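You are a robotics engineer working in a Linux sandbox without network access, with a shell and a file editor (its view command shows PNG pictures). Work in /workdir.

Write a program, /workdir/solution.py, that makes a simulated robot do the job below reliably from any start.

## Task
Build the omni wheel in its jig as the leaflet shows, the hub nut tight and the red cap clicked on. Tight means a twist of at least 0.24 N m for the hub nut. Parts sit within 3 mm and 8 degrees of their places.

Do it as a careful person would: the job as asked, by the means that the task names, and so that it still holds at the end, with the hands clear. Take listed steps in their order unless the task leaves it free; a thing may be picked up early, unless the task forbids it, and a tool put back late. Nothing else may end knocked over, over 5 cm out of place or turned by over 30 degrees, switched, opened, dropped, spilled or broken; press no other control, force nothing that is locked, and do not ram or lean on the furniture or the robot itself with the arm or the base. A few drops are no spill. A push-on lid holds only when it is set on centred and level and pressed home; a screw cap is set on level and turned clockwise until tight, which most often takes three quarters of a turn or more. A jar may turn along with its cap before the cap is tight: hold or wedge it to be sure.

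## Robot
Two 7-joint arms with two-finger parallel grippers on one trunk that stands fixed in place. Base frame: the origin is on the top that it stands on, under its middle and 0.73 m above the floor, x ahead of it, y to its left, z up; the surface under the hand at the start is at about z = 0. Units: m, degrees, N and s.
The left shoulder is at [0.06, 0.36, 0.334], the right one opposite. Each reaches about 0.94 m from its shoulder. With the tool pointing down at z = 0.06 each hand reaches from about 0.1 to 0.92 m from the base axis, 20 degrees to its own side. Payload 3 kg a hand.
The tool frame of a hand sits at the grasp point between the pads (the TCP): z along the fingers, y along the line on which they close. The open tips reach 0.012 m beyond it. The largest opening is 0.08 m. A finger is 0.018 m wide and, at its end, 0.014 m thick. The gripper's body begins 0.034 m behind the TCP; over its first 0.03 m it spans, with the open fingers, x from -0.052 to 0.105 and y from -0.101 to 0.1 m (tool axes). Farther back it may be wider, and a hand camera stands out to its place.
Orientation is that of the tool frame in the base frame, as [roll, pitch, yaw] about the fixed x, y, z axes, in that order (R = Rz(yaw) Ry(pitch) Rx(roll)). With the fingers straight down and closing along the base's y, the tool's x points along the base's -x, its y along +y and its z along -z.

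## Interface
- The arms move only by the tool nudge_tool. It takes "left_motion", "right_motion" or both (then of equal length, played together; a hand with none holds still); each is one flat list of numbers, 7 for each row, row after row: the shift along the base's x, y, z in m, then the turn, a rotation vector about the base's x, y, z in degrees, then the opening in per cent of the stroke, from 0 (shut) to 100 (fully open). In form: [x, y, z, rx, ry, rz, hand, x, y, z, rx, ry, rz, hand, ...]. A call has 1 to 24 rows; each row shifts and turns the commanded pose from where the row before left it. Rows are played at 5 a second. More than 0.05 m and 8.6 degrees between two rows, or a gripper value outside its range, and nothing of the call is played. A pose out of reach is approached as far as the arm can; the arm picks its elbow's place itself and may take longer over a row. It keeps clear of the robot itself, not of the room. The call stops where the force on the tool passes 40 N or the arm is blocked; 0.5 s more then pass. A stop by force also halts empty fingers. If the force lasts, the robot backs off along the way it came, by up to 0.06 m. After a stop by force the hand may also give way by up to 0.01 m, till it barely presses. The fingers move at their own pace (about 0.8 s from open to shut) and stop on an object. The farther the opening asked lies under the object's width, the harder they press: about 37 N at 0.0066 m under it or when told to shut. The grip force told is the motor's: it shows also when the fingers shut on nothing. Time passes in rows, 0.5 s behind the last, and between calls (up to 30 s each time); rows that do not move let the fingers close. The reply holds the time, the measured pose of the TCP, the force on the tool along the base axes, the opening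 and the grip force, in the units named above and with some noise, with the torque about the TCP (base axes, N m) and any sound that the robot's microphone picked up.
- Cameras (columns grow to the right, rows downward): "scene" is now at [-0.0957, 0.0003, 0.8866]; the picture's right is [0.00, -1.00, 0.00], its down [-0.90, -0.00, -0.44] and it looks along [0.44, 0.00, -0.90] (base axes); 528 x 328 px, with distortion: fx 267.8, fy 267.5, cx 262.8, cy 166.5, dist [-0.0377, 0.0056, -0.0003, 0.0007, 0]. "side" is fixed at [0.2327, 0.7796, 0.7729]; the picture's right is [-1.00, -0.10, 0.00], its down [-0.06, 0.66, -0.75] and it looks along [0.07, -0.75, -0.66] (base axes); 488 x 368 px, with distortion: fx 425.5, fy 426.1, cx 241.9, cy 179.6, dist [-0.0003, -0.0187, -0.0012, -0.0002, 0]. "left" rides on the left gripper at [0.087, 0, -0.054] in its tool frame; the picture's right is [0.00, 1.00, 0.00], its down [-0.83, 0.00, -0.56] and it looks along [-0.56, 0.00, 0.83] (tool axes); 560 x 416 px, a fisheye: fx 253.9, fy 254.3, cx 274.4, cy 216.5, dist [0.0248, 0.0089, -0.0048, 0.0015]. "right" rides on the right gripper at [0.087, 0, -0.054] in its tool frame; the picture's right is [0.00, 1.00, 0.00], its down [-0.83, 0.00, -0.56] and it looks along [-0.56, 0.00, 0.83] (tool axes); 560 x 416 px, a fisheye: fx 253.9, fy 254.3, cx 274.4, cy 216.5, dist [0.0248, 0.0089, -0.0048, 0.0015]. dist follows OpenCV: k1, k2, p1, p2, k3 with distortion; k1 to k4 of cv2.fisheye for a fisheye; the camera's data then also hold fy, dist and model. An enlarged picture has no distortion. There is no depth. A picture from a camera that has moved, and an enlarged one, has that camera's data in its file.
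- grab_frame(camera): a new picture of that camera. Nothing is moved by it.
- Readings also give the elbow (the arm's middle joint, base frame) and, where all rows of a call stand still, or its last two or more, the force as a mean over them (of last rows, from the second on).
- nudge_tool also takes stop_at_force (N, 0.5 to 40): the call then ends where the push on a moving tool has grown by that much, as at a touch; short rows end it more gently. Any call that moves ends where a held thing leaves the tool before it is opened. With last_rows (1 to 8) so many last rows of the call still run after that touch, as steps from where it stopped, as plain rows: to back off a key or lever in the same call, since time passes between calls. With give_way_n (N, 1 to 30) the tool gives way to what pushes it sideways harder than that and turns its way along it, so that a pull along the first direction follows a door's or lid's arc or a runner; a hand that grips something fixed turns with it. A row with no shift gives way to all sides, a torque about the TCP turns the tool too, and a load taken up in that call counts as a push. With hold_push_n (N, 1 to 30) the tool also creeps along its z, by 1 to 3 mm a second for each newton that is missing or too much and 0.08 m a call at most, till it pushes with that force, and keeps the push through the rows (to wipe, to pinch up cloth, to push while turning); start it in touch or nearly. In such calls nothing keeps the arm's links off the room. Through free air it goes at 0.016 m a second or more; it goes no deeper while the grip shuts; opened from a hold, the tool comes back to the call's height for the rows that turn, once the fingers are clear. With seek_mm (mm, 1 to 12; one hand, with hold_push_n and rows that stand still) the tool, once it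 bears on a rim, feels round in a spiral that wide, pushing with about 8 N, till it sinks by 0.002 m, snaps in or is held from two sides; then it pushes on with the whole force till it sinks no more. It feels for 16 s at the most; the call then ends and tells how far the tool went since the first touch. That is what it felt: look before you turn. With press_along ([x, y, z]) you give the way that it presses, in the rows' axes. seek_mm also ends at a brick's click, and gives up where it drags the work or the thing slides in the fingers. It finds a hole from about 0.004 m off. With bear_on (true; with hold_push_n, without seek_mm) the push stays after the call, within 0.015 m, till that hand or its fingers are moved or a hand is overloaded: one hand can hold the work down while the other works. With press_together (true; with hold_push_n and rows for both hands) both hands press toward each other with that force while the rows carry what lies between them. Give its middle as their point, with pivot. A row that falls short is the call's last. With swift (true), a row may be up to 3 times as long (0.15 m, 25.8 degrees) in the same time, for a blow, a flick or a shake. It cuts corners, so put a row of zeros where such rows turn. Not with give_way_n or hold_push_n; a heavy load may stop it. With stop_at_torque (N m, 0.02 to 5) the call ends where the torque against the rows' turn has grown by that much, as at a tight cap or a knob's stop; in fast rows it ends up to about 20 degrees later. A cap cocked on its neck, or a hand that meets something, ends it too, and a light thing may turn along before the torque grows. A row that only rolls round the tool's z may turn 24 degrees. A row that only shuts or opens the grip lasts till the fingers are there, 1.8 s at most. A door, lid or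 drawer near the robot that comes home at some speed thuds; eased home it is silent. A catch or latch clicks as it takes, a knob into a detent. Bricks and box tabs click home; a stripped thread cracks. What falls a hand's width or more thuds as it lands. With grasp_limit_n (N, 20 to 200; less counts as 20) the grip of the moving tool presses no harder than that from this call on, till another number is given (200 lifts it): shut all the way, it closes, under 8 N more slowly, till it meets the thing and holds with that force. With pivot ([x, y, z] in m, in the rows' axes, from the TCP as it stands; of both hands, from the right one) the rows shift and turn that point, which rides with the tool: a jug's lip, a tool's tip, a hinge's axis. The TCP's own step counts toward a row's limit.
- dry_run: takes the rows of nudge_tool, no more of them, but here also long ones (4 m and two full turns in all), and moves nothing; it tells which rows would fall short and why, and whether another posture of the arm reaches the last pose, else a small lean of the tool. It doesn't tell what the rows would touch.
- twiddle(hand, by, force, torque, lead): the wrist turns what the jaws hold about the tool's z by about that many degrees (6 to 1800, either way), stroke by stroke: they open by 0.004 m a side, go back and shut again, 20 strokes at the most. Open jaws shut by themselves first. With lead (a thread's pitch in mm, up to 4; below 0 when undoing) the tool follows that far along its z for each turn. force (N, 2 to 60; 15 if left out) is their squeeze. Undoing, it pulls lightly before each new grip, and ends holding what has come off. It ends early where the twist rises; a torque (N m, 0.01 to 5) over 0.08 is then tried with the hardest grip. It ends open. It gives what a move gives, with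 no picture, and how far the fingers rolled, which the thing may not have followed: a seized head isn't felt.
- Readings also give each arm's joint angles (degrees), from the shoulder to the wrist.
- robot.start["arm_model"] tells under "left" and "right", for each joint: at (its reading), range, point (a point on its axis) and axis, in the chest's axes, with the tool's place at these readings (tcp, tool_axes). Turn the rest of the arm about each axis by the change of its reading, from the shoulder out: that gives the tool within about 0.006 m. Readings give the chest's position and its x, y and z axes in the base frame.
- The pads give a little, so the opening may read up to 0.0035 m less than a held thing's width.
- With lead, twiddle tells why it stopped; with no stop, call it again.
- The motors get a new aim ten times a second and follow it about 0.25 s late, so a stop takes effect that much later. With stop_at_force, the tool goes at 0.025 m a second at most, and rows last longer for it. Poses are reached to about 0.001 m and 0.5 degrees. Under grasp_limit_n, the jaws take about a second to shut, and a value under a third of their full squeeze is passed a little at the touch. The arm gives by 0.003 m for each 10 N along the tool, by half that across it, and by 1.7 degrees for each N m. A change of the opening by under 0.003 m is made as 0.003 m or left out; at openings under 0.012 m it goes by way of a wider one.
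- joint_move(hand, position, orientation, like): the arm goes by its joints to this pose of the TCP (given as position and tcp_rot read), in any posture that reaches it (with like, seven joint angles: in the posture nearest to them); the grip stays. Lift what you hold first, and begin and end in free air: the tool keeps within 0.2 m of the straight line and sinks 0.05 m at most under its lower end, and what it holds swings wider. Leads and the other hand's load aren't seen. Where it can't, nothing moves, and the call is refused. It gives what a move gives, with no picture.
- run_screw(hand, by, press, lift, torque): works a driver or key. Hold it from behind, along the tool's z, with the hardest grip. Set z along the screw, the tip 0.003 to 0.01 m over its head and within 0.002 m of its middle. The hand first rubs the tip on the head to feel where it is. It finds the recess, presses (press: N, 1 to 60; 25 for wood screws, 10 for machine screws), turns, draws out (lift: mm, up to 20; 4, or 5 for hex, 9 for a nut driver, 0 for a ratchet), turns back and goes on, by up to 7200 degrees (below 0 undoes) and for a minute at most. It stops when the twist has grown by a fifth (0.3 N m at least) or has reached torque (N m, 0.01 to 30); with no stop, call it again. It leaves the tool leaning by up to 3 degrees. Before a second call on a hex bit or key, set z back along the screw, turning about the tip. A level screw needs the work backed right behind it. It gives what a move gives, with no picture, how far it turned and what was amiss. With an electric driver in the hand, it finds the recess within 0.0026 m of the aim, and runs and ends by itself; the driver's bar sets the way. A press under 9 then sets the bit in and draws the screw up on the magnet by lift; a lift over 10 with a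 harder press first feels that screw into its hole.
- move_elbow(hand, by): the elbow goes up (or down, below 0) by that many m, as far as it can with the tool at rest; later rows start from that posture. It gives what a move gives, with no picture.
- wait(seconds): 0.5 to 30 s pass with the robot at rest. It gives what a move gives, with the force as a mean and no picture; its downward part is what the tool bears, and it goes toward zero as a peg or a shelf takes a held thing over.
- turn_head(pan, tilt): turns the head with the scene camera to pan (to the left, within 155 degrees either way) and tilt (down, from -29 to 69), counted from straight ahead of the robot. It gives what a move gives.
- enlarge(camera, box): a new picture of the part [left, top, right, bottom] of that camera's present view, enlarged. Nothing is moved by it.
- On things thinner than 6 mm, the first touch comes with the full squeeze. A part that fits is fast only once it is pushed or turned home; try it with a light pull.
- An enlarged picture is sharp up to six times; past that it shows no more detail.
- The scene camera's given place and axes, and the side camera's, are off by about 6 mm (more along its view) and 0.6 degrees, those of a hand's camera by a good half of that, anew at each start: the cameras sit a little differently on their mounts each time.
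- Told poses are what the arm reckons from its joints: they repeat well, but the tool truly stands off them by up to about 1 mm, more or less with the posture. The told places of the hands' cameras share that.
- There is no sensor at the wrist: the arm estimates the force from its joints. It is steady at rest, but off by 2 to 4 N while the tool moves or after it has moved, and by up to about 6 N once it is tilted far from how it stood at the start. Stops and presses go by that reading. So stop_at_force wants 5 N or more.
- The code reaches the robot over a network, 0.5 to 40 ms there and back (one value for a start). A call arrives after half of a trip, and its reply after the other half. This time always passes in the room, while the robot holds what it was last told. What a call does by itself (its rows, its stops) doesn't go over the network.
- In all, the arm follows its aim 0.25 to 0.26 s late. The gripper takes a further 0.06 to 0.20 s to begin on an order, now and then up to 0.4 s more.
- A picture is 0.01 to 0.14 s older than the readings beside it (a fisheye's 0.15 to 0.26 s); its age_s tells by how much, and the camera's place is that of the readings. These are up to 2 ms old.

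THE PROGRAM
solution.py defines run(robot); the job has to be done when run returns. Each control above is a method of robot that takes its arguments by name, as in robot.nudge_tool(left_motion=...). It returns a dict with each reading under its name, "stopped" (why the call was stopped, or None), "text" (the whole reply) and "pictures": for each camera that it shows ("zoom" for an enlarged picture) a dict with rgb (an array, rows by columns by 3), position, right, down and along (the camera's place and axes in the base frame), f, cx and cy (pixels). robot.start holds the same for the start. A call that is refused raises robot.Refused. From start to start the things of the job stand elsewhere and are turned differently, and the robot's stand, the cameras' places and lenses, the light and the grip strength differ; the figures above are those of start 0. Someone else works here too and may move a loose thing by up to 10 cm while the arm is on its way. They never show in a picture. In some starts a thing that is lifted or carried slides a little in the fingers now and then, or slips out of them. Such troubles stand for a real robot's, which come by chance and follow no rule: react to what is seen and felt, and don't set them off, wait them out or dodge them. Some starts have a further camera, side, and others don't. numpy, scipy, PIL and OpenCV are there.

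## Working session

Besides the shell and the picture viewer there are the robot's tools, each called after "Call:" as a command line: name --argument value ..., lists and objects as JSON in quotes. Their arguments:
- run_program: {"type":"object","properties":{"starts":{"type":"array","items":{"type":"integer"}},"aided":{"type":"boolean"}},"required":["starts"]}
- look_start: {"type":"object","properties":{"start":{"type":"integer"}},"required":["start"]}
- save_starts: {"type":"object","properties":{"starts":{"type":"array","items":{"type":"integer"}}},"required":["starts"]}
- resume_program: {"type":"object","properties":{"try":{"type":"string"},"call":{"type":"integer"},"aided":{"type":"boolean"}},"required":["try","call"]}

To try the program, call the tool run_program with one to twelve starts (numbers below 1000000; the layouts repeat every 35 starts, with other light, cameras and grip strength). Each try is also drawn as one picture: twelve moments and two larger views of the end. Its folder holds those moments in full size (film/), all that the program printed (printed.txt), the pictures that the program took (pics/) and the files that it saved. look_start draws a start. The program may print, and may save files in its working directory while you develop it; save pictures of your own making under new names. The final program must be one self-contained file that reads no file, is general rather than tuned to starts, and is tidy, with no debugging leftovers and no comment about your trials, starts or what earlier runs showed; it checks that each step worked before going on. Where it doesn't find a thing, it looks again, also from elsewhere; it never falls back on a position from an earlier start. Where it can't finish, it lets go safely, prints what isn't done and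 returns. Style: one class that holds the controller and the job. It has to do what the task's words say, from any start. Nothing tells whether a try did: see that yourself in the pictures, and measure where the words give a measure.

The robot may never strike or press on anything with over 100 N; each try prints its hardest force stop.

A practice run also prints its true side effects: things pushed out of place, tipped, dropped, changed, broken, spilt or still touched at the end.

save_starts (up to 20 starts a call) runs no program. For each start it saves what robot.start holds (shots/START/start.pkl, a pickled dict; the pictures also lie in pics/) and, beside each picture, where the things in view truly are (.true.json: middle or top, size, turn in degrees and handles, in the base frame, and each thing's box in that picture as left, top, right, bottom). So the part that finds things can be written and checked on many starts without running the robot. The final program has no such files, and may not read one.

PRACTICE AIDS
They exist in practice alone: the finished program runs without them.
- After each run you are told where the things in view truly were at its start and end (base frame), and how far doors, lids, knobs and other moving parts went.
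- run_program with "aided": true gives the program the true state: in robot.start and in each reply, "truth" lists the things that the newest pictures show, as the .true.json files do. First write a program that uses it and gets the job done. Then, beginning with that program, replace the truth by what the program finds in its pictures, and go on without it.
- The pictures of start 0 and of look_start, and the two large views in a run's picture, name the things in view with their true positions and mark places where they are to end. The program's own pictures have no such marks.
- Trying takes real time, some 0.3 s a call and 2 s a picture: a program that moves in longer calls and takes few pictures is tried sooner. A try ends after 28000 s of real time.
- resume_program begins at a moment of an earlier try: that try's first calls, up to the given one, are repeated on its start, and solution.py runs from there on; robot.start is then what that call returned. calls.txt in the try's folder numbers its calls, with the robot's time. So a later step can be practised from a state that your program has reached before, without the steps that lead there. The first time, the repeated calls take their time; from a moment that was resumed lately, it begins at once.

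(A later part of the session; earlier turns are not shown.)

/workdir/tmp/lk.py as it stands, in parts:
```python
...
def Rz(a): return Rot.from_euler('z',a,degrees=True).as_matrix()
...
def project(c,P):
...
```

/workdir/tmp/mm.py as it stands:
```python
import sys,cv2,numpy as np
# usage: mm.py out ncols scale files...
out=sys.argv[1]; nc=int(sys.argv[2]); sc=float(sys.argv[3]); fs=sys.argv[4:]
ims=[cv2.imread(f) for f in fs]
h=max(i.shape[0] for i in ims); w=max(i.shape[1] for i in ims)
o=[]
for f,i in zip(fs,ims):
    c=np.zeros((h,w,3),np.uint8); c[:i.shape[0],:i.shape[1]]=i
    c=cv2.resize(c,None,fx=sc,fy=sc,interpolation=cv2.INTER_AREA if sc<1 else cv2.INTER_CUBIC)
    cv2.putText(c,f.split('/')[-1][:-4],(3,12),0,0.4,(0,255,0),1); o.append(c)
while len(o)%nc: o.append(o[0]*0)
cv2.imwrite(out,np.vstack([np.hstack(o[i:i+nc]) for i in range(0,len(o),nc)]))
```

View /workdir/tmp/a.png

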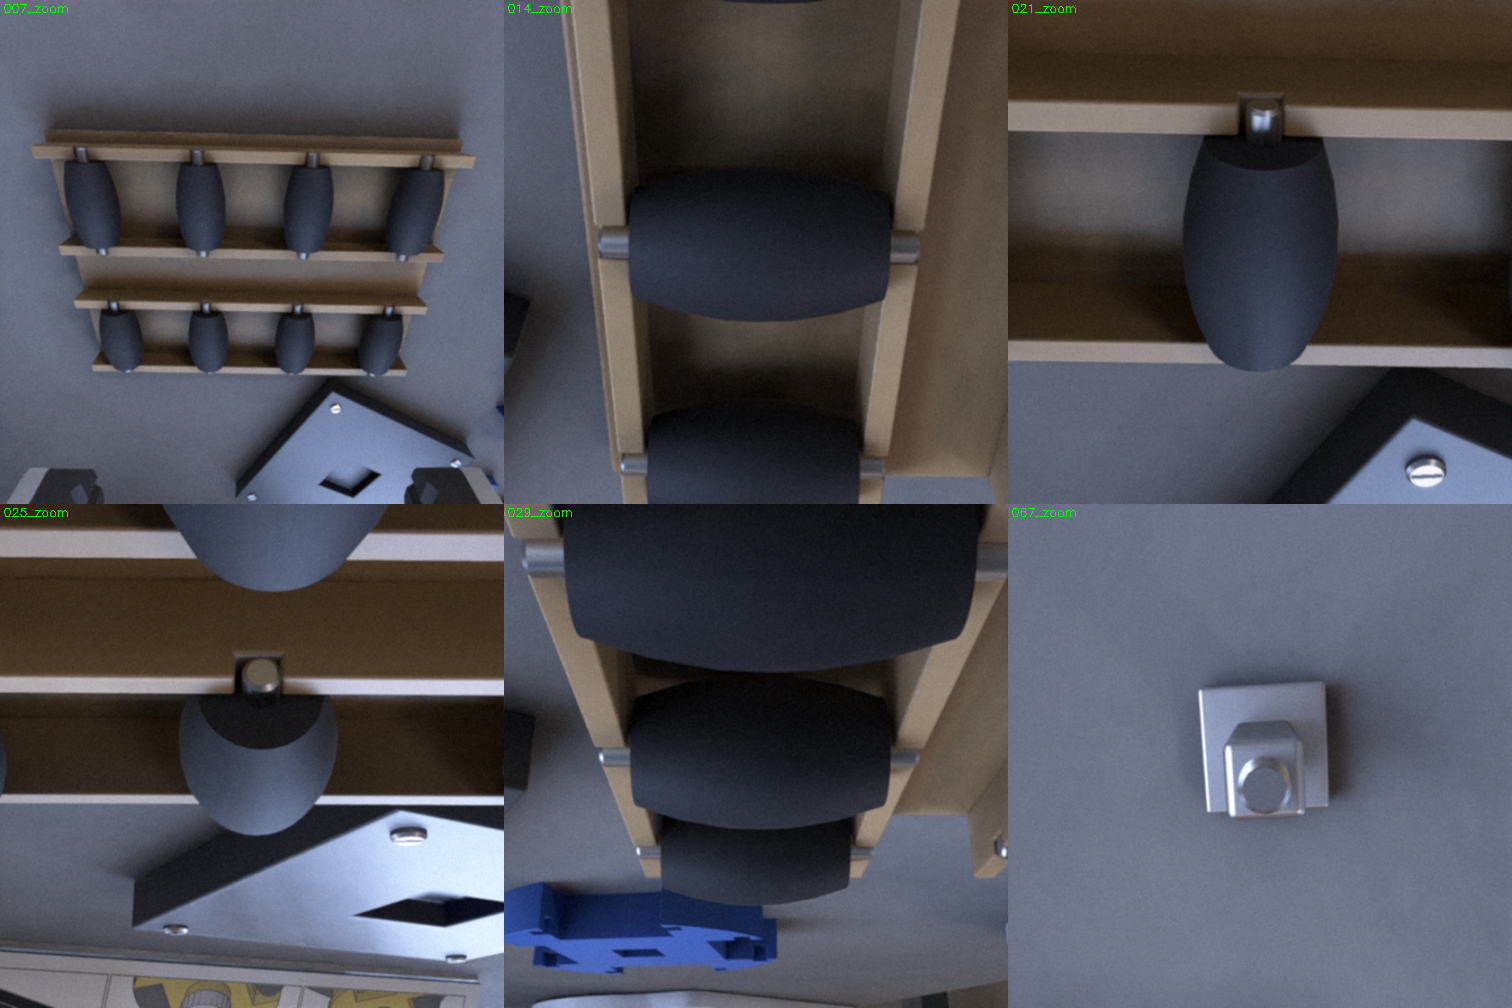

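View /workdir/tmp/b.png

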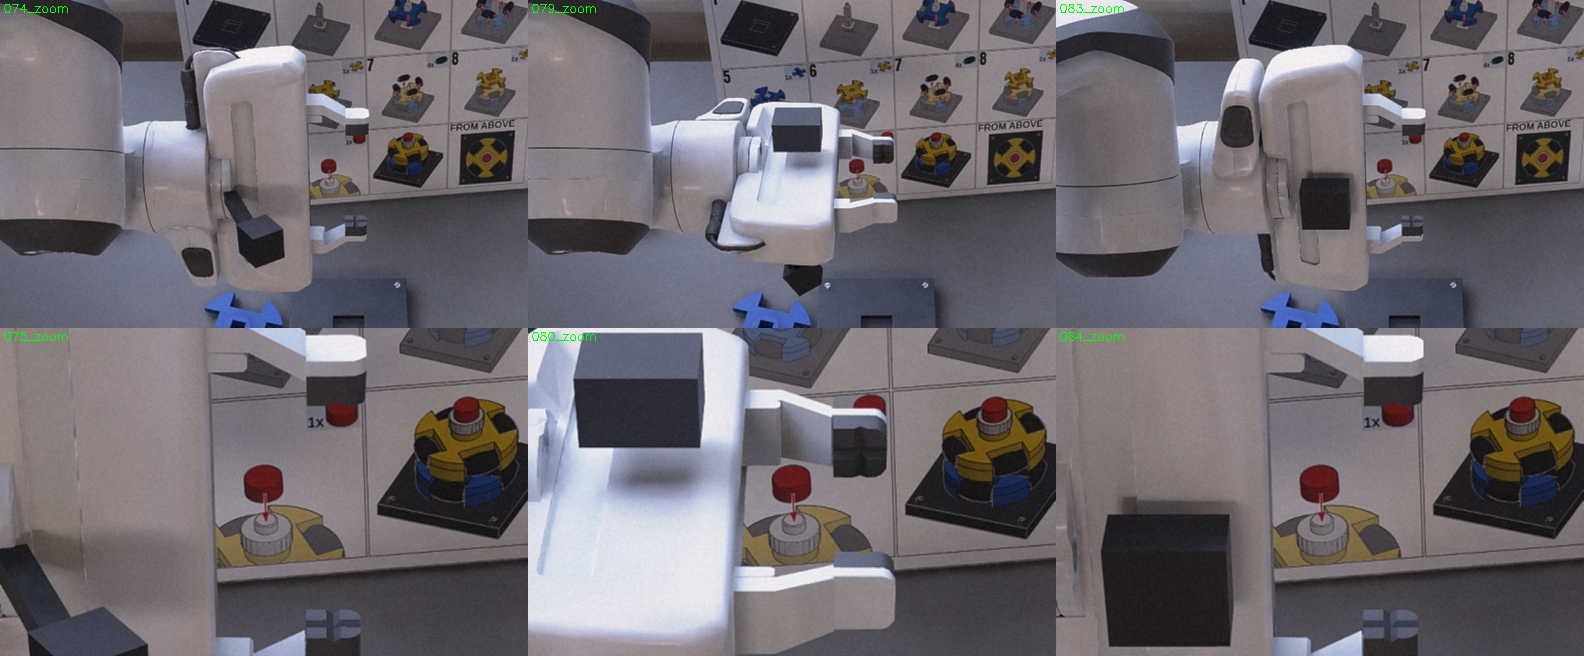

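```bash
cd /workdir; cat > tmp/geo2.py <<'E'
import sys; sys.path.insert(0,'tmp')
from lk import *
from scipy.optimize import least_squares
from scipy.ndimage import map_coordinates, gaussian_filter
L5=pickle.load(open('runs/005_start0/log.pkl','rb')); L6=pickle.load(open('runs/006_start0/log.pkl','rb'))
def corr(c,k):
    c=dict(c); A=np.stack([c['right'],c['down'],c['along']],1); u,_,vt=np.linalg.svd(A); A=u@vt
    c['position']=c['position']+A@k[:3]*1e-3; A=A@Rot.from_rotvec(k[3:6],degrees=True).as_matrix()
    c['right'],c['down'],c['along']=A.T; return c
def seg(a,b,n=10):
    a,b=np.array(a,float),np.array(b,float); t=(np.arange(n)+1)/(n+1); return np.hstack([a+t[:,None]*(b-a),np.tile((b-a)/np.linalg.norm(b-a),(n,1))])
def arc(r,z,a0=0,a1=360,n=40,c=(0,0)):
    a=np.radians(a0+(np.arange(n)+.5)/n*(a1-a0)); return np.stack([c[0]+r*np.cos(a),c[1]+r*np.sin(a),a*0+z,-np.sin(a),np.cos(a),a*0],1)
def turn(E,a): R=Rz(a); return np.hstack([E[:,:3]@R.T,E[:,3:]@R.T])
def four(*Es): E=np.vstack(Es); return np.vstack([turn(E,90*k) for k in range(4)])
def sq(h,z,n=10): return four(seg([h,-h,z],[h,h,z],n))
def fit(views,model,x0,free,cal,freecal=False,widths=(8,5,3,2,2),out=None,perview=0):
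    x=dict(x0); cal=np.array(cal,float); pv=np.zeros((len(views),3))
    G=[gaussian_filter(v['rgb'].astype(float),(1,1,0)) for v in views]
    def pts(x,cal,pv):
        o=[]
        for v,e in zip(views,pv):
            c=corr(v,cal); c['position']=c['position']+e*1e-3; R=Rz(x['yaw']); t=np.array([x['x'],x['y'],x.get('z',0)])
            E,vis=model(x,R.T@(c['position']*1e3-t)); P=(E[:,:3]@R.T+t)*1e-3
            a=project(c,P); b=project(c,P+E[:,3:]@R.T*1e-4)-a; b/=np.linalg.norm(b,axis=1)[:,None]
            o.append((a,np.stack([-b[:,1],b[:,0]],1),vis))
        return o
    for w in widths:
        tg=[]
        for (a,n,vis),g in zip(pts(x,cal,pv),G):
            s=np.arange(-w-1,w+1.01,0.25); t=np.stack([n[:,1],-n[:,0]],1)
            pr=0
            for k in(-2,0,2):
                q=a[:,None]+s[None,:,None]*n[:,None]+k*t[:,None]
                pr=pr+np.stack([map_coordinates(g[...,c],[q[...,1],q[...,0]],order=1) for c in range(3)],-1)/3
            gr=np.linalg.norm(pr[:,4:]-pr[:,:-4],axis=-1); s=s[2:-2]; j=(gr*np.exp(-.5*(s/w)**2)).argmax(1)
            ok=vis&(j>0)&(j<len(s)-1)&(gr.max(1)>1.5)&(a.min(1)>w+3)&(a[:,0]<g.shape[1]-w-3)&(a[:,1]<g.shape[0]-w-3)
            tg.append((a+s[j][:,None]*n,n,ok))
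        def un(p):
            y=dict(x); y.update(zip(free,p)); k=len(free); c=cal
            if freecal: c=p[k:k+6]; k+=6
            return y,c,(p[k:].reshape(-1,3) if perview else pv)
        def res(p):
            y,c,e=un(p); r=[((a-t)*n).sum(1)[ok] for (a,_,_),(t,n,ok) in zip(pts(y,c,e),tg)]
            if freecal: r.append(c/[3,3,3,.3,.3,.3]*0.3)
            if perview: r.append(np.tile(e.ravel()/perview*0.2,10))
            return np.concatenate(r)
        p=np.r_[[x[k] for k in free],cal if freecal else [],pv.ravel() if perview else []]
        r=least_squares(res,p,loss='cauchy',f_scale=max(w/5,.5),max_nfev=15); x,cal,pv=un(r.x)
    print({k:round(float(x[k]),2) for k in free},'cal',cal.round(2),'med',np.median(abs(r.fun)).round(2),len(r.fun)); 
    if perview: print(pv.round(2).tolist())
    if out:
        ims=[]
        for v,(a,n,vis) in zip(views,pts(x,cal,pv)):
            im=cv2.resize(np.clip(v['rgb'][:,:,::-1]*1.4,0,255).astype(np.uint8),None,fx=1.4,fy=1.4)
            for p in a[vis]: cv2.circle(im,tuple(np.round((p+.5)*1.4-.5).astype(int)),1,(0,255,0),-1)
            ims.append(im)
        cv2.imwrite(out,np.hstack(ims[:2]))
    return x,cal
def jig(x,c):
    E=np.vstack([sq(x['h'],x['t'],25),sq(x['p'],x['t'],12),four(arc(x['sr'],x['t']+x['sz'],n=12,c=(x['s'],x['s'])))]); return E,np.ones(len(E),bool)
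def visible(E,c,inside):
    d=c-E[:,:3]; d/=np.linalg.norm(d,axis=1)[:,None]; return ~inside(E[:,None,:3]+d[:,None]*np.arange(.8,100,.8)[:,None]).any(1)
def plate_in(P,x,t):
    a=np.abs(P[...,:2]); u,v=a.max(-1),a.min(-1); h=np.abs(P[...,:2]@Rz(x['ha'])[:2,:2]).max(-1)
    return (P[...,2]>0)&(P[...,2]<t)&(np.hypot(u,v)<x['R']-.1)&~((u>x['f']-.1)&(v<x['w']+.1))&(h>x['h']+.1)
def outline(x,z):
    R,f,w=x['R'],x['f'],x['w']; e=np.sqrt(R*R-w*w); a=np.degrees(np.arcsin(w/R))
    return four(seg([f,-w,z],[f,w,z],14),seg([f,w,z],[e,w,z],7),seg([f,-w,z],[e,-w,z],7),arc(R,z,a,90-a,14))
def carrier(x,c):
    t=x['t']; a,b,e,w=x['s0'],x['s1'],x['se'],x['w']; zs=t-x['sd']
    sl=[]
    for s in(1,-1): sl+=[seg([a,s*w,t],[a,s*e,t],4),seg([b,s*w,t],[b,s*e,t],4),seg([a,s*e,t],[b,s*e,t],4),seg([a,s*w,zs],[b,s*w,zs],4)]
    E=np.vstack([outline(x,t),outline(x,.2),turn(sq(x['h'],t),x['ha']),four(*sl)])
    return E,visible(E,c,lambda P:plate_in(P,x,t)&~((np.abs(P[...,:2]).max(-1)>a)&(np.abs(P[...,:2]).max(-1)<b)&(np.abs(P[...,:2]).min(-1)<e)&(P[...,2]>zs)))
def cover(x,c):
    t=x['t']; E=np.vstack([outline(x,t),outline(x,.2),turn(sq(x['h'],x['H']),x['ha']),arc(x['b'],x['H']),arc(x['b'],t+.01)])
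    return E,visible(E,c,lambda P:plate_in(P,x,t)|((np.hypot(P[...,0],P[...,1])<x['b']-.1)&(P[...,2]<x['H'])))
def V(L,tag): return [l['pic'] for l in L if l['tag']==tag]
if __name__=='__main__':
    j0=dict(x=330,y=-5,yaw=0,h=70,t=16,p=18.7,s=60,sr=4,sz=1.5)
    x,cl=fit(V(L5,'jig'),jig,j0,['x','y','yaw'],np.zeros(6),True,(14,10,6,4))
    x,cl=fit(V(L5,'jig'),jig,x,['x','y','yaw','h','t','p','s','sr','sz'],cl,True,(4,3,2),'tmp/a.png')
    x,cr=fit(V(L6,'jig'),jig,x,['x','y','yaw'],np.zeros(6),True,(14,10,6,4))
    x,cr=fit(V(L6,'jig'),jig,x,['x','y','yaw','h','t','p','s','sr','sz'],cr,True,(4,3,2))
    x,cr=fit(V(L6,'jig'),jig,x,['x','y','yaw','h','t','p','s','sr','sz'],cr,True,(3,2),perview=0.3)
    pickle.dump((cl,cr),open('tmp/cal.pkl','wb'))
    c0=dict(x=174,y=83,yaw=-142,R=49,f=25,w=20,t=16,h=8.5,ha=0,s0=34,s1=40,se=25,sd=5)
    x,_=fit(V(L5,'bcarrier'),carrier,c0,['x','y','z','yaw','R','f','w','h'] if c0.update(z=0) is None else 0,cl,False,(12,8,5,3))
    x,_=fit(V(L5,'bcarrier'),carrier,x,['x','y','z','yaw','R','f','w','h','t','s0','s1','se','sd'],cl,False,(6,4,3,2,2),'tmp/b.png',perview=.3)
    c0=dict(x); c0.update(x=331,y=131,yaw=-104,t=9,H=20.5,b=15)
    x,_=fit(V(L5,'bcover')[1:],cover,c0,['x','y','z','yaw','R','f','w','h','t','H','b'],cl,False,(12,8,5,3,2),'tmp/c.png',perview=.3)
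    c0=dict(x); c0.update(x=529,y=320,yaw=-109,ha=45)
    x,_=fit(V(L5,'ycover'),cover,c0,['x','y','z','yaw','R','f','w','h','t','H','b'],cl,False,(12,8,5,3,2),perview=.3)
E
python3 tmp/geo2.py; python3 tmp/mm.py tmp/d.png 1 1 tmp/b.png
```

```text
{'x': 329.37, 'y': 0.25, 'yaw': -0.08} cal [ 1.2  -3.42 -0.55 -0.46 -0.01  0.02] med 0.5 922
{'x': 329.4, 'y': 0.21, 'yaw': -0.06, 'h': 69.53, 't': 15.61, 'p': 18.54, 's': 58.9, 'sr': 3.78, 'sz': 1.47} cal [ 1.13 -3.15  0.77 -0.28  0.01  0.02] med 0.26 941
{'x': 330.7, 'y': 0.13, 'yaw': -0.6} cal [ 0.55  1.19  7.97 -0.01 -0.32  0.63] med 0.49 1167
{'x': 330.96, 'y': 1.42, 'yaw': -0.55, 'h': 87.34, 't': 14.82, 'p': 23.3, 's': 74.03, 'sr': 4.7, 'sz': 1.72} cal [  0.47   4.3  -34.34  -0.12  -0.27   0.61] med 0.28 1167
{'x': 330.71, 'y': 0.46, 'yaw': -0.26, 'h': 72.74, 't': 14.73, 'p': 19.41, 's': 61.7, 'sr': 3.96, 'sz': 1.31} cal [ 0.11  0.86  0.89 -0.17 -0.12  0.36] med 0.24 1351
[[-0.11, -0.04, 0.19], [0.14, -0.18, 0.13], [-0.07, -0.22, -0.24], [-0.14, 0.14, -0.05], [0.12, 0.29, 0.15], [0.06, 0.02, -0.19]]
{'x': 173.86, 'y': 83.33, 'z': -0.94, 'yaw': -142.27, 'R': 49.51, 'f': 25.55, 'w': 20.0, 'h': 8.3} cal [ 1.13 -3.15  0.77 -0.28  0.01  0.02] med 0.61 845
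{'x': 173.87, 'y': 83.4, 'z': -0.1, 'yaw': -142.3, 'R': 49.09, 'f': 25.77, 'w': 19.93, 'h': 8.29, 't': 15.3, 's0': 33.42, 's1': 39.1, 'se': 25.11, 'sd': 4.19} cal [ 1.13 -3.15  0.77 -0.28  0.01  0.02] med 0.24 977
[[0.01, -0.02, -0.16], [0.03, -0.03, -0.16], [0.07, -0.01, 0.05], [-0.12, 0.06, 0.3]]
{'x': 330.63, 'y': 131.17, 'z': -0.73, 'yaw': -104.43, 'R': 50.32, 'f': 24.95, 'w': 19.99, 'h': 8.44, 't': 10.47, 'H': 20.52, 'b': 15.85} cal [ 1.13 -3.15  0.77 -0.28  0.01  0.02] med 0.22 753
[[-0.26, 0.07, 0.05], [0.1, -0.09, 0.21], [0.14, 0.02, -0.27]]
{'x': 528.45, 'y': 319.7, 'z': -0.87, 'yaw': -109.16, 'R': 53.0, 'f': 24.44, 'w': 19.98, 'h': 8.42, 't': 10.65, 'H': 20.81, 'b': 15.8} cal [ 1.13 -3.15  0.77 -0.28  0.01  0.02] med 0.11 901
[[-0.01, -0.01, -0.12], [-0.04, 0.06, 0.16], [0.05, -0.05, -0.04]]
```

View /workdir/tmp/d.png

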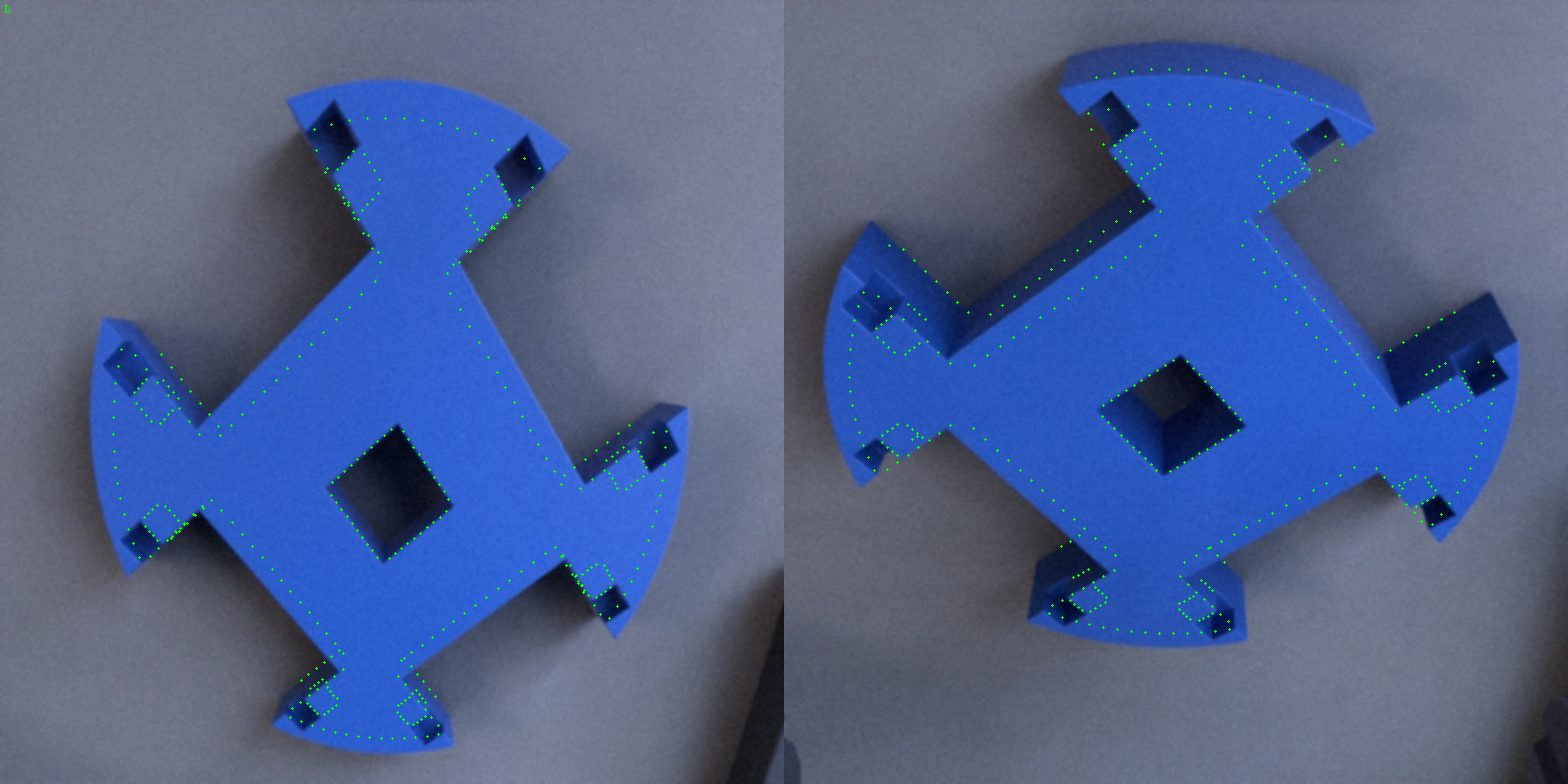

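```bash
cd /workdir; cat > tmp/geo3.py <<'E'
from geo2 import *
j0=dict(x=329.4,y=0.2,yaw=0,h=70,t=16,p=18.6,s=60,sr=4,sz=1.5)
x,cl=fit(V(L5,'jig'),jig,j0,['x','y','yaw'],[1.1,-3.3,0,-.3,0,0],True,(6,4))
x,cl=fit(V(L5,'jig'),jig,x,['x','y','yaw','t','p','s','sr','sz'],cl,True,(4,3,2))
x,cr=fit(V(L6,'jig'),jig,x,['x','y','yaw'],np.zeros(6),True,(14,10,6,4,4,3))
x,cr=fit(V(L6,'jig'),jig,x,['x','y','yaw','t','p','s','sr','sz'],cr,True,(3,2),'tmp/a.png',perview=0.3)
c0=dict(x=174,y=83.3,z=0,yaw=-142.3,R=53,f=27.5,w=20,t=16,h=8.4,ha=0,s0=39,s1=45,se=25,sd=5)
x,_=fit(V(L5,'bcarrier'),carrier,c0,['x','y','z','yaw','R','f','w','h','t','s0','s1','se','sd'],cl,False,(8,6,4,3,2,2),'tmp/b.png',perview=.3)
c0=dict(x); c0.update(x=331,y=131,yaw=-104,t=10.5,H=20.5,b=16)
x,_=fit(V(L5,'bcover')[1:],cover,c0,['x','y','z','yaw','R','f','w','h','t','H','b'],cl,False,(8,5,3,2),'tmp/c.png',perview=.3)
c0=dict(x); c0.update(x=529,y=320,yaw=-109,ha=45)
x,_=fit(V(L5,'ycover'),cover,c0,['x','y','z','yaw','R','f','w','h','t','H','b'],cl,False,(8,5,3,2),perview=.3)
pickle.dump((cl,cr),open('tmp/cal.pkl','wb'))
E
python3 tmp/geo3.py; python3 tmp/mm.py tmp/d.png 1 0.8 tmp/a.png tmp/b.png
```

```text
{'x': 329.37, 'y': 0.25, 'yaw': -0.1} cal [ 1.14 -3.36 -0.54 -0.44  0.01  0.04] med 0.52 922
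{'x': 329.34, 'y': 0.24, 'yaw': -0.09, 't': 22.81, 'p': 18.65, 's': 59.24, 'sr': 3.8, 'sz': 1.55} cal [ 1.24  0.69 -6.06 -0.36 -0.03  0.02] med 0.29 942
{'x': 330.7, 'y': 0.39, 'yaw': -1.87} cal [ 2.54  5.24  0.67 -0.01 -1.04  1.69] med 0.47 1104
{'x': 330.49, 'y': 0.61, 'yaw': -0.22, 't': 23.31, 'p': 18.67, 's': 59.36, 'sr': 3.77, 'sz': 1.28} cal [ 0.24  5.29  0.09 -0.06 -0.1   0.32] med 0.24 1301
[[-0.05, 0.12, -0.03], [0.22, 0.29, -0.0], [-0.04, 0.27, -0.13], [-0.17, -0.35, 0.87], [0.12, -1.13, 0.08], [-0.07, 0.03, -0.36]]
{'x': 173.95, 'y': 83.92, 'z': 0.91, 'yaw': -142.3, 'R': 51.93, 'f': 27.78, 'w': 19.72, 'h': 8.17, 't': 15.96, 's0': 38.36, 's1': 44.01, 'se': 23.86, 'sd': 9.74} cal [ 1.24  0.69 -6.06 -0.36 -0.03  0.02] med 0.43 1270
[[0.03, -0.37, -8.83], [-0.35, 0.85, 0.11], [0.66, -0.3, -4.33], [-0.12, 0.2, 0.08]]
{'x': 330.52, 'y': 131.42, 'z': 3.23, 'yaw': -104.44, 'R': 52.26, 'f': 28.24, 'w': 18.92, 'h': 6.55, 't': 10.9, 'H': 20.2, 'b': 15.78} cal [ 1.24  0.69 -6.06 -0.36 -0.03  0.02] med 0.23 758
[[-0.26, 1.57, -0.16], [-0.15, -0.22, 0.28], [0.7, -0.09, -0.1]]
{'x': 528.12, 'y': 319.62, 'z': 6.84, 'yaw': -109.18, 'R': 53.11, 'f': 29.12, 'w': 20.02, 'h': 8.44, 't': 10.62, 'H': 20.75, 'b': 15.84} cal [ 1.24  0.69 -6.06 -0.36 -0.03  0.02] med 0.03 1065
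[[0.07, -0.11, -0.02], [-0.05, 0.01, 0.1], [-0.02, 0.1, -0.08]]
```

View /workdir/tmp/d.png

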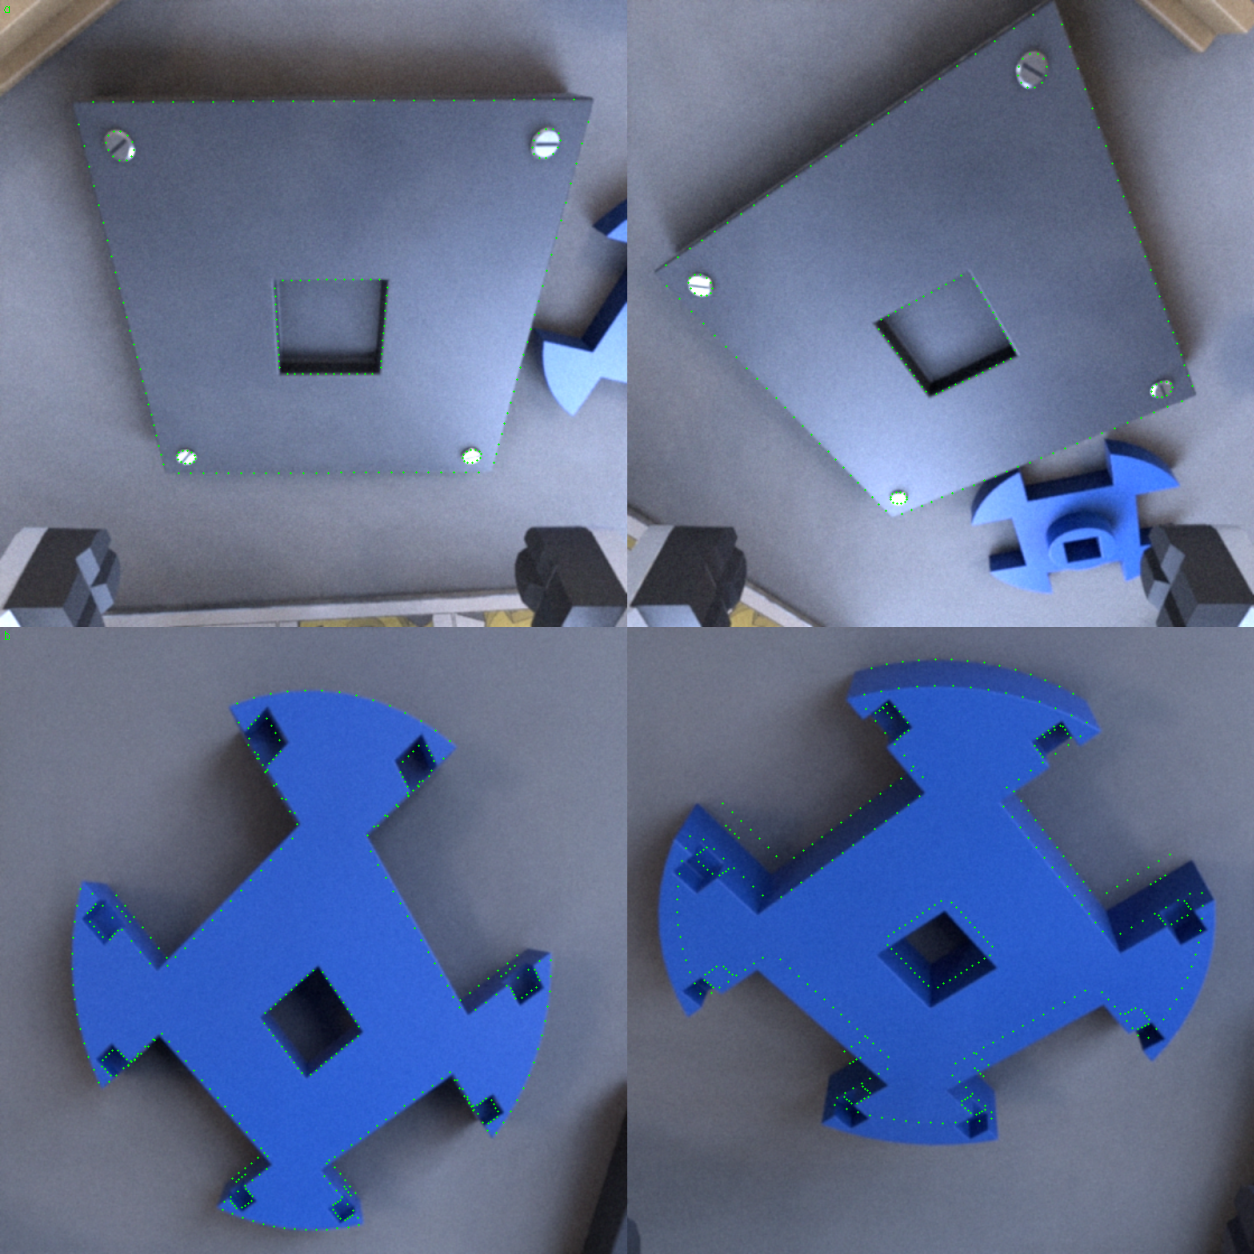

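```bash
mkdir -p /workdir/src; cd /workdir; cat > src/a_geom.py <<'E'
"""Builds the omni wheel of the leaflet in its jig.

Lengths are in metres and angles in degrees, except that shapes are drawn in millimetres.
A pose is a 4 x 4 matrix; a twist is a shift and a rotation vector (in radians) in one array.
"""
import itertools

import cv2
import numpy as np
from scipy.optimize import least_squares
from scipy.spatial.transform import Rotation

MM = 0.001
DEG = np.pi / 180


# ------------------------------------------------------------------ poses

def spin(axis, degrees):
    """Rotation matrices about the x (0), y (1) or z (2) axis."""
    angle = np.radians(np.asarray(degrees, float))
    i, j = (axis + 1) % 3, (axis + 2) % 3
    out = np.zeros(angle.shape + (3, 3))
    out[..., axis, axis] = 1
    out[..., i, i] = out[..., j, j] = np.cos(angle)
    out[..., j, i] = np.sin(angle)
    out[..., i, j] = -np.sin(angle)
    return out


def pose(x=0.0, y=0.0, z=0.0, yaw=0.0, pitch=0.0, roll=0.0):
    return frame((x, y, z), spin(2, yaw) @ spin(1, pitch) @ spin(0, roll))


def frame(origin, axes):
    out = np.eye(4)
    out[:3, :3], out[:3, 3] = axes, origin
    return out


def inverse(T):
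    return frame(-T[:3, :3].T @ T[:3, 3], T[:3, :3].T)


def carry(T, points):
    return np.asarray(points) @ T[:3, :3].T + T[:3, 3]


def twisted(T, twist):
    """The pose T after a twist in its own axes."""
    return T @ frame(twist[:3], Rotation.from_rotvec(twist[3:]).as_matrix())


def twist_between(A, B):
    step = inverse(A) @ B
    return np.r_[step[:3, 3], Rotation.from_matrix(step[:3, :3]).as_rotvec()]


def raised(T, height):
    return pose(z=height) @ T


def yaw_of(T):
    return np.degrees(np.arctan2(T[1, 0], T[0, 0]))


def tilt_of(T):
    return np.degrees(np.arccos(np.clip(T[2, 2], -1, 1)))


def apart(A, B):
    """The distance between two poses as seen from above."""
    return np.hypot(*(A[:2, 3] - B[:2, 3]))


def spread(x=0.0, y=0.0, z=0.0, roll=0.0, pitch=0.0, yaw=0.0):
    """A size for each part of a twist, from millimetres and degrees."""
    return np.array([x * MM, y * MM, z * MM, roll * DEG, pitch * DEG, yaw * DEG])


def unit(vectors):
    return vectors / (np.linalg.norm(vectors, axis=-1, keepdims=True) + 1e-12)


E
cat > src/c_vision.py <<'E'
# ------------------------------------------------------------------ pictures

class Picture:
    """A picture with its camera; mount is the twist by which the camera is off its told place."""

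    def __init__(self, data, mount):
        axes = Rotation.from_matrix(np.stack([data[k] for k in ("right", "down", "along")], 1))
        self.told = frame(data["position"], axes.as_matrix())
        self.camera = twisted(self.told, mount)
        self.data = data
        self.rgb = data["rgb"]
        self.size = np.array(self.rgb.shape[1::-1])
        self.smooth = cv2.GaussianBlur(self.rgb.astype(np.float32), (0, 0), 0.9)
        grain = self.smooth[:, 2:] - self.smooth[:, :-2]
        self.grain = max(float(np.median(np.linalg.norm(grain, axis=2))) / 2, 0.3)

    def project(self, points):
        local = carry(inverse(self.camera), points)
        x, y, z = local[..., 0], local[..., 1], local[..., 2]
        model, k = self.data.get("model"), self.data.get("dist")
        if model == "fisheye":
            r = np.hypot(x, y) + 1e-12
            t = np.arctan2(r, z)
            scale = t * (1 + t**2 * (k[0] + t**2 * (k[1] + t**2 * (k[2] + t**2 * k[3])))) / r
            x, y, seen = x * scale, y * scale, t < 1.08
        else:
            seen = z > 0.3 * np.hypot(x, y)
            x, y = x / np.where(seen, z, 1), y / np.where(seen, z, 1)
            if model == "radial":
                r2 = x * x + y * y
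                scale = 1 + r2 * (k[0] + r2 * (k[1] + r2 * k[4]))
                x, y = (x * scale + 2 * k[2] * x * y + k[3] * (r2 + 2 * x * x),
                        y * scale + 2 * k[3] * x * y + k[2] * (r2 + 2 * y * y))
        f = self.data["f"]
        pixels = np.stack([f * x + self.data["cx"], self.data.get("fy", f) * y + self.data["cy"]], -1)
        return np.where(seen[..., None], pixels, -1e4)

    def shows(self, pixels, border=3):
        return ((pixels > border) & (pixels < self.size - 1 - border)).all(-1)

    def sample(self, pixels):
        """The colours at a two-dimensional array of pixels."""
        return cv2.remap(self.smooth, pixels.astype(np.float32), None, cv2.INTER_CUBIC,
                         borderMode=cv2.BORDER_REPLICATE)


class Sighting:
    """A shape fitted to a picture: its pose, that pose's information matrix, and the share of
    its visible edges that the picture bears out."""

    def __init__(self, shape, picture, start, others=()):
        self.shape, self.picture, self.pose, self.others = shape, picture, start, others
        self.information, self.score, self.cover = np.zeros((6, 6)), 0.0, 0.0

    def edges(self):
        """The visible edge points in the picture, their normals, and how they move with a twist."""
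        eye = self.picture.camera[:3, 3]
        local, along = self.shape.outline(carry(inverse(self.pose), eye))
        points = carry(self.pose, local)
        pixels = self.picture.project(points)
        keep = self.picture.shows(pixels)
        for shape, place in self.others:
            keep &= ~shape.hides(carry(inverse(place), points), carry(inverse(place), eye))
        self.cover = keep.mean() if len(keep) else 0.0
        local, along, points, pixels = local[keep], along[keep], points[keep], pixels[keep]
        flow = np.stack([self.picture.project(points + 1e-5 * axis) - pixels
                         for axis in self.pose[:3, :3].T], -1) / 1e-5
        tangent = unit(np.einsum("nij,nj->ni", flow, along))
        normal = np.stack([-tangent[:, 1], tangent[:, 0]], 1)
        shift = np.einsum("ni,nij->nj", normal, flow)
        return pixels, normal, np.hstack([shift, np.cross(local, shift)])

    def steps(self, pixels, normal, reach):
        """The colour steps along each normal: offsets, and strengths from 0 to 1 (0: no step)."""
        offsets = np.arange(-reach - 1.5, reach + 1.6, 0.5)
        tangent = np.stack([normal[:, 1], -normal[:, 0]], 1)
        line = pixels[:, None] + offsets[:, None] * normal[:, None]
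        profile = sum(self.picture.sample(line + k * tangent[:, None]) for k in (-3, -1.5, 0, 1.5, 3)) / 5
        slope = np.linalg.norm(profile[:, 2:] - profile[:, :-2], axis=-1)
        before, here, after = slope[:, :-2], slope[:, 1:-1], slope[:, 2:]
        peak = (here > before) & (here >= after) & self.picture.shows(line[:, 2:-2])
        fine = np.where(peak, 0.25 * (after - before) / np.maximum(2 * here - before - after, 1e-6), 0)
        return offsets[2:-2] + fine, peak * here**2 / (here**2 + (3 * self.picture.grain) ** 2)

    def search(self, span):
        """Moves to the best pose on a grid of twists within the span."""
        pixels, normal, jacobian = self.edges()
        free = np.flatnonzero(span)
        if len(pixels) < 10 or not len(free):
            return self
        sway = np.sqrt((jacobian[:, free] ** 2).mean(0)) * span[free]
        pitch = max(1.0, (np.prod(2 * np.maximum(sway, 1)) / 12000) ** (1 / len(free)))
        grid = np.stack(np.meshgrid(*[np.linspace(-s, s, 2 * int(np.ceil(w / pitch)) + 1)
                                      for s, w in zip(span[free], sway)]), -1).reshape(-1, len(free))
        moves = (grid @ jacobian[:, free].T).astype(np.float32)
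        offsets, strength = self.steps(pixels, normal, np.ceil(np.abs(moves).max()) + 1)
        width = 2 * max(0.8, 0.7 * pitch)
        table = strength.copy()
        for k in range(1, int(3 * width) + 1):
            fade = np.exp(-0.5 * (k / width) ** 2)
            table[:, k:] = np.maximum(table[:, k:], fade * strength[:, :-k])
            table[:, :-k] = np.maximum(table[:, :-k], fade * strength[:, k:])
        columns = np.rint(2 * moves).astype(int) + table.shape[1] // 2
        twist = np.zeros(6)
        twist[free] = grid[table[np.arange(len(pixels)), columns].sum(1).argmax()]
        self.pose = twisted(self.pose, twist)
        return self

    def refine(self, sigma, prior=None):
        """Robust least squares on the nearest steps; sigma tells how far the pose may leave the prior."""
        prior = self.pose if prior is None else prior
        firmness = 1 / np.maximum(sigma, 1e-6) ** 2
        for widths in ((2.5, 2.0, 1.5), (1.3, 1.0, 0.8, 0.8)):
            pixels, normal, jacobian = self.edges()
            if len(pixels) < 10:
                return self
            offsets, strength = self.steps(pixels, normal, 3 * np.ceil(widths[0]))
            twist, rows = np.zeros(6), np.arange(len(pixels))
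            for width in widths:
                weight = strength * np.exp(-0.5 * ((offsets - (jacobian @ twist)[:, None]) / width) ** 2)
                best = weight.argmax(1)
                weighted = jacobian.T * weight[rows, best] / 4
                self.information = weighted @ jacobian
                twist = np.linalg.solve(self.information + np.diag(firmness),
                                        weighted @ offsets[rows, best] + firmness * twist_between(self.pose, prior))
            self.pose = twisted(self.pose, twist)
        self.score = weight[rows, best].mean()
        return self


E
cat > tmp/geo4.py <<'E'
import sys,pickle; sys.path.insert(0,'tmp')
exec(open('src/a_geom.py').read()); exec(open('src/c_vision.py').read())
import geo2; from geo2 import L5,L6,V,seg,arc,sq,four,visible
class Dim:
    def __init__(s,fn,x): s.fn,s.x=fn,x
    def outline(s,eye):
        E,v=s.fn(s.x,eye*1e3); return E[v,:3]*1e-3,E[v,3:]
def draw(s,sc=1.3,gain=1.4):
    im=cv2.resize(np.clip(s.picture.rgb[:,:,::-1]*gain,0,255).astype(np.uint8),None,fx=sc,fy=sc)
    for p in s.edges()[0]: cv2.circle(im,tuple(np.round((p+.5)*sc-.5).astype(int)),1,(0,255,0),-1)
    return im
def dims(S,fn,x,free,sig=spread(9,9,9,1,1,9),n=3):
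    # shared dimensions, own pose in each view
    for it in range(n):
        data=[]
        for s in S:
            s.shape=Dim(fn,x); s.refine(sig)
            eye=carry(inverse(s.pose),s.picture.camera[:3,3])*1e3; E,v=fn(x,eye); px=s.picture.project(carry(s.pose,E[:,:3]*1e-3)); v=v&s.picture.shows(px)
            p,nn,J=s.edges(); o,st=s.steps(p,nn,6); w=st*np.exp(-.5*(o/(2.5 if it==0 else 1.2))**2); b=w.argmax(1); r=np.arange(len(p))
            D=np.stack([((s.picture.project(carry(s.pose,fn({**x,k:x[k]+.01},eye)[0][v,:3]*1e-3))-p)*nn).sum(1)/.01 for k in free],1)
            data.append((J,D,o[r,b],w[r,b]))
        m=len(free); N=m+6*len(S); H=np.zeros((N,N)); g=np.zeros(N)
        for i,(J,D,o,w) in enumerate(data):
            A=np.zeros((len(o),N)); A[:,:m]=D; A[:,m+6*i:m+6*i+6]=J; H+=A.T*w@A; g+=A.T*w@o
        H+=np.diag(np.r_[np.ones(m)*.5,np.tile(4/np.maximum(sig,1e-6)**2,len(S))]); d=np.linalg.solve(H,g)
        x={**x,**{k:x[k]+e for k,e in zip(free,d)}}
        for i,s in enumerate(S): s.pose=twisted(s.pose,d[m+6*i:m+6*i+6])
    for s in S: s.shape=Dim(fn,x); s.refine(sig)
    print({k:round(float(x[k]),2) for k in free},[round(float(s.score),2) for s in S]); return x
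def show(S):
    for s in S: print('   ',(s.pose[:3,3]*1e3).round(2),Rotation.from_matrix(s.pose[:3,:3]).as_euler('xyz',degrees=True).round(2))
def handeye(S,fixz):
    def res(p):
        J=pose(*p[6:9],p[9]); r=[p[:6]/spread(3,3,3,.4,.4,.4),[(p[8])/(1e-5 if fixz else .01)]]
        for s in S:
            d=twist_between(twisted(s.picture.told,p[:6])@inverse(s.picture.camera)@s.pose,J)
            C=np.linalg.inv(s.information)+np.diag(spread(.2,.2,.2,.05,.05,.05)**2); r.append(np.linalg.cholesky(np.linalg.inv(C)).T@d)
        return np.concatenate(r)
    r=least_squares(res,np.r_[np.zeros(6),S[0].pose[:3,3],0],x_scale='jac'); print('mount',(r.x[:6]/spread(1,1,1,1,1,1)).round(2),'jig',(r.x[6:9]*1e3).round(2),r.x[9].round(2),'chi',r.fun[7:].reshape(-1,6).round(1).tolist()); return r.x[:6]
if __name__=='__main__':
    x=dict(h=70,t=16,p=18.6,s=60,sr=4,sz=1.5); M={}
    for nm,L in(('left',L5),('right',L6)):
        S=[Sighting(Dim(geo2.jig,x),Picture(v,np.zeros(6)),pose(.3294,0,0)).search(spread(6,6,6,0,0,1.5)).refine(spread(3,3,3,1,1,1)) for v in V(L,'jig')]
        dims(S,geo2.jig,x,['p','s','sr','sz']); show(S); M[nm]=handeye(S,nm=='left')
    pickle.dump(M,open('tmp/mount.pkl','wb'))
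    cv2.imwrite('tmp/a.png',np.hstack([draw(s) for s in S[3:5]]))
E
python3 tmp/geo4.py
```

```text
{'p': 18.71, 's': 59.69, 'sr': 3.68, 'sz': 1.41} [0.68, 0.71, 0.74, 0.69, 0.7]
    [330.7   -0.89   0.62] [ 0.13  0.64 -0.05]
    [331.51  -1.08   0.42] [0.17 0.19 0.04]
    [329.82  -2.04   0.8 ] [ 0.12  0.44 -0.25]
    [328.06  -1.69   0.75] [ 0.15  0.28 -0.16]
    [331.68   1.17   0.78] [-0.17  0.25 -0.04]
mount [ 0.94 -2.8  -0.59 -0.27  0.06 -0.03] jig [3.2936e+02 1.8000e-01 0.0000e+00] -0.02 chi [[1.9, -0.0, 1.1, -0.7, -1.3, -0.2], [-0.5, 0.5, 0.8, -0.6, 0.5, -1.1], [-0.2, 0.0, -0.3, 0.3, -0.9, 1.3], [-0.4, 0.3, -0.5, 0.6, -1.1, 0.8], [-0.9, -0.9, -0.5, -0.5, -0.5, -0.3]]
{'p': 18.7, 's': 59.66, 'sr': 3.7, 'sz': 1.12} [0.73, 0.73, 0.72, 0.75, 0.72, 0.76]
    [325.91   0.45   4.21] [0.02 0.01 0.16]
    [327.91  -3.76   4.48] [-0.24  0.06  0.14]
    [332.65  -3.48   4.  ] [0.26 0.14 0.17]
    [330.84  -7.04   1.35] [-0.23 -0.14  0.13]
    [330.36  -3.26   5.25] [-0.08  0.22  0.16]
    [327.2    3.82   4.81] [-0.09  0.41  0.04]
mount [ 0.02  0.53  7.16 -0.12 -0.08  0.28] jig [ 3.3058e+02  2.7000e-01 -1.0800e+00] -0.14 chi [[-0.4, -0.2, 0.5, -0.4, 0.5, -0.2], [0.7, -0.4, -0.1, 0.4, -0.3, 0.0], [0.9, -1.6, 0.6, -1.2, -1.0, -0.3], [-1.5, 1.1, -0.2, 1.0, -0.2, -0.5], [0.3, 1.4, 0.5, -0.2, -0.8, -0.1], [-0.0, -0.2, -1.3, 0.6, -1.1, 0.8]]
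```

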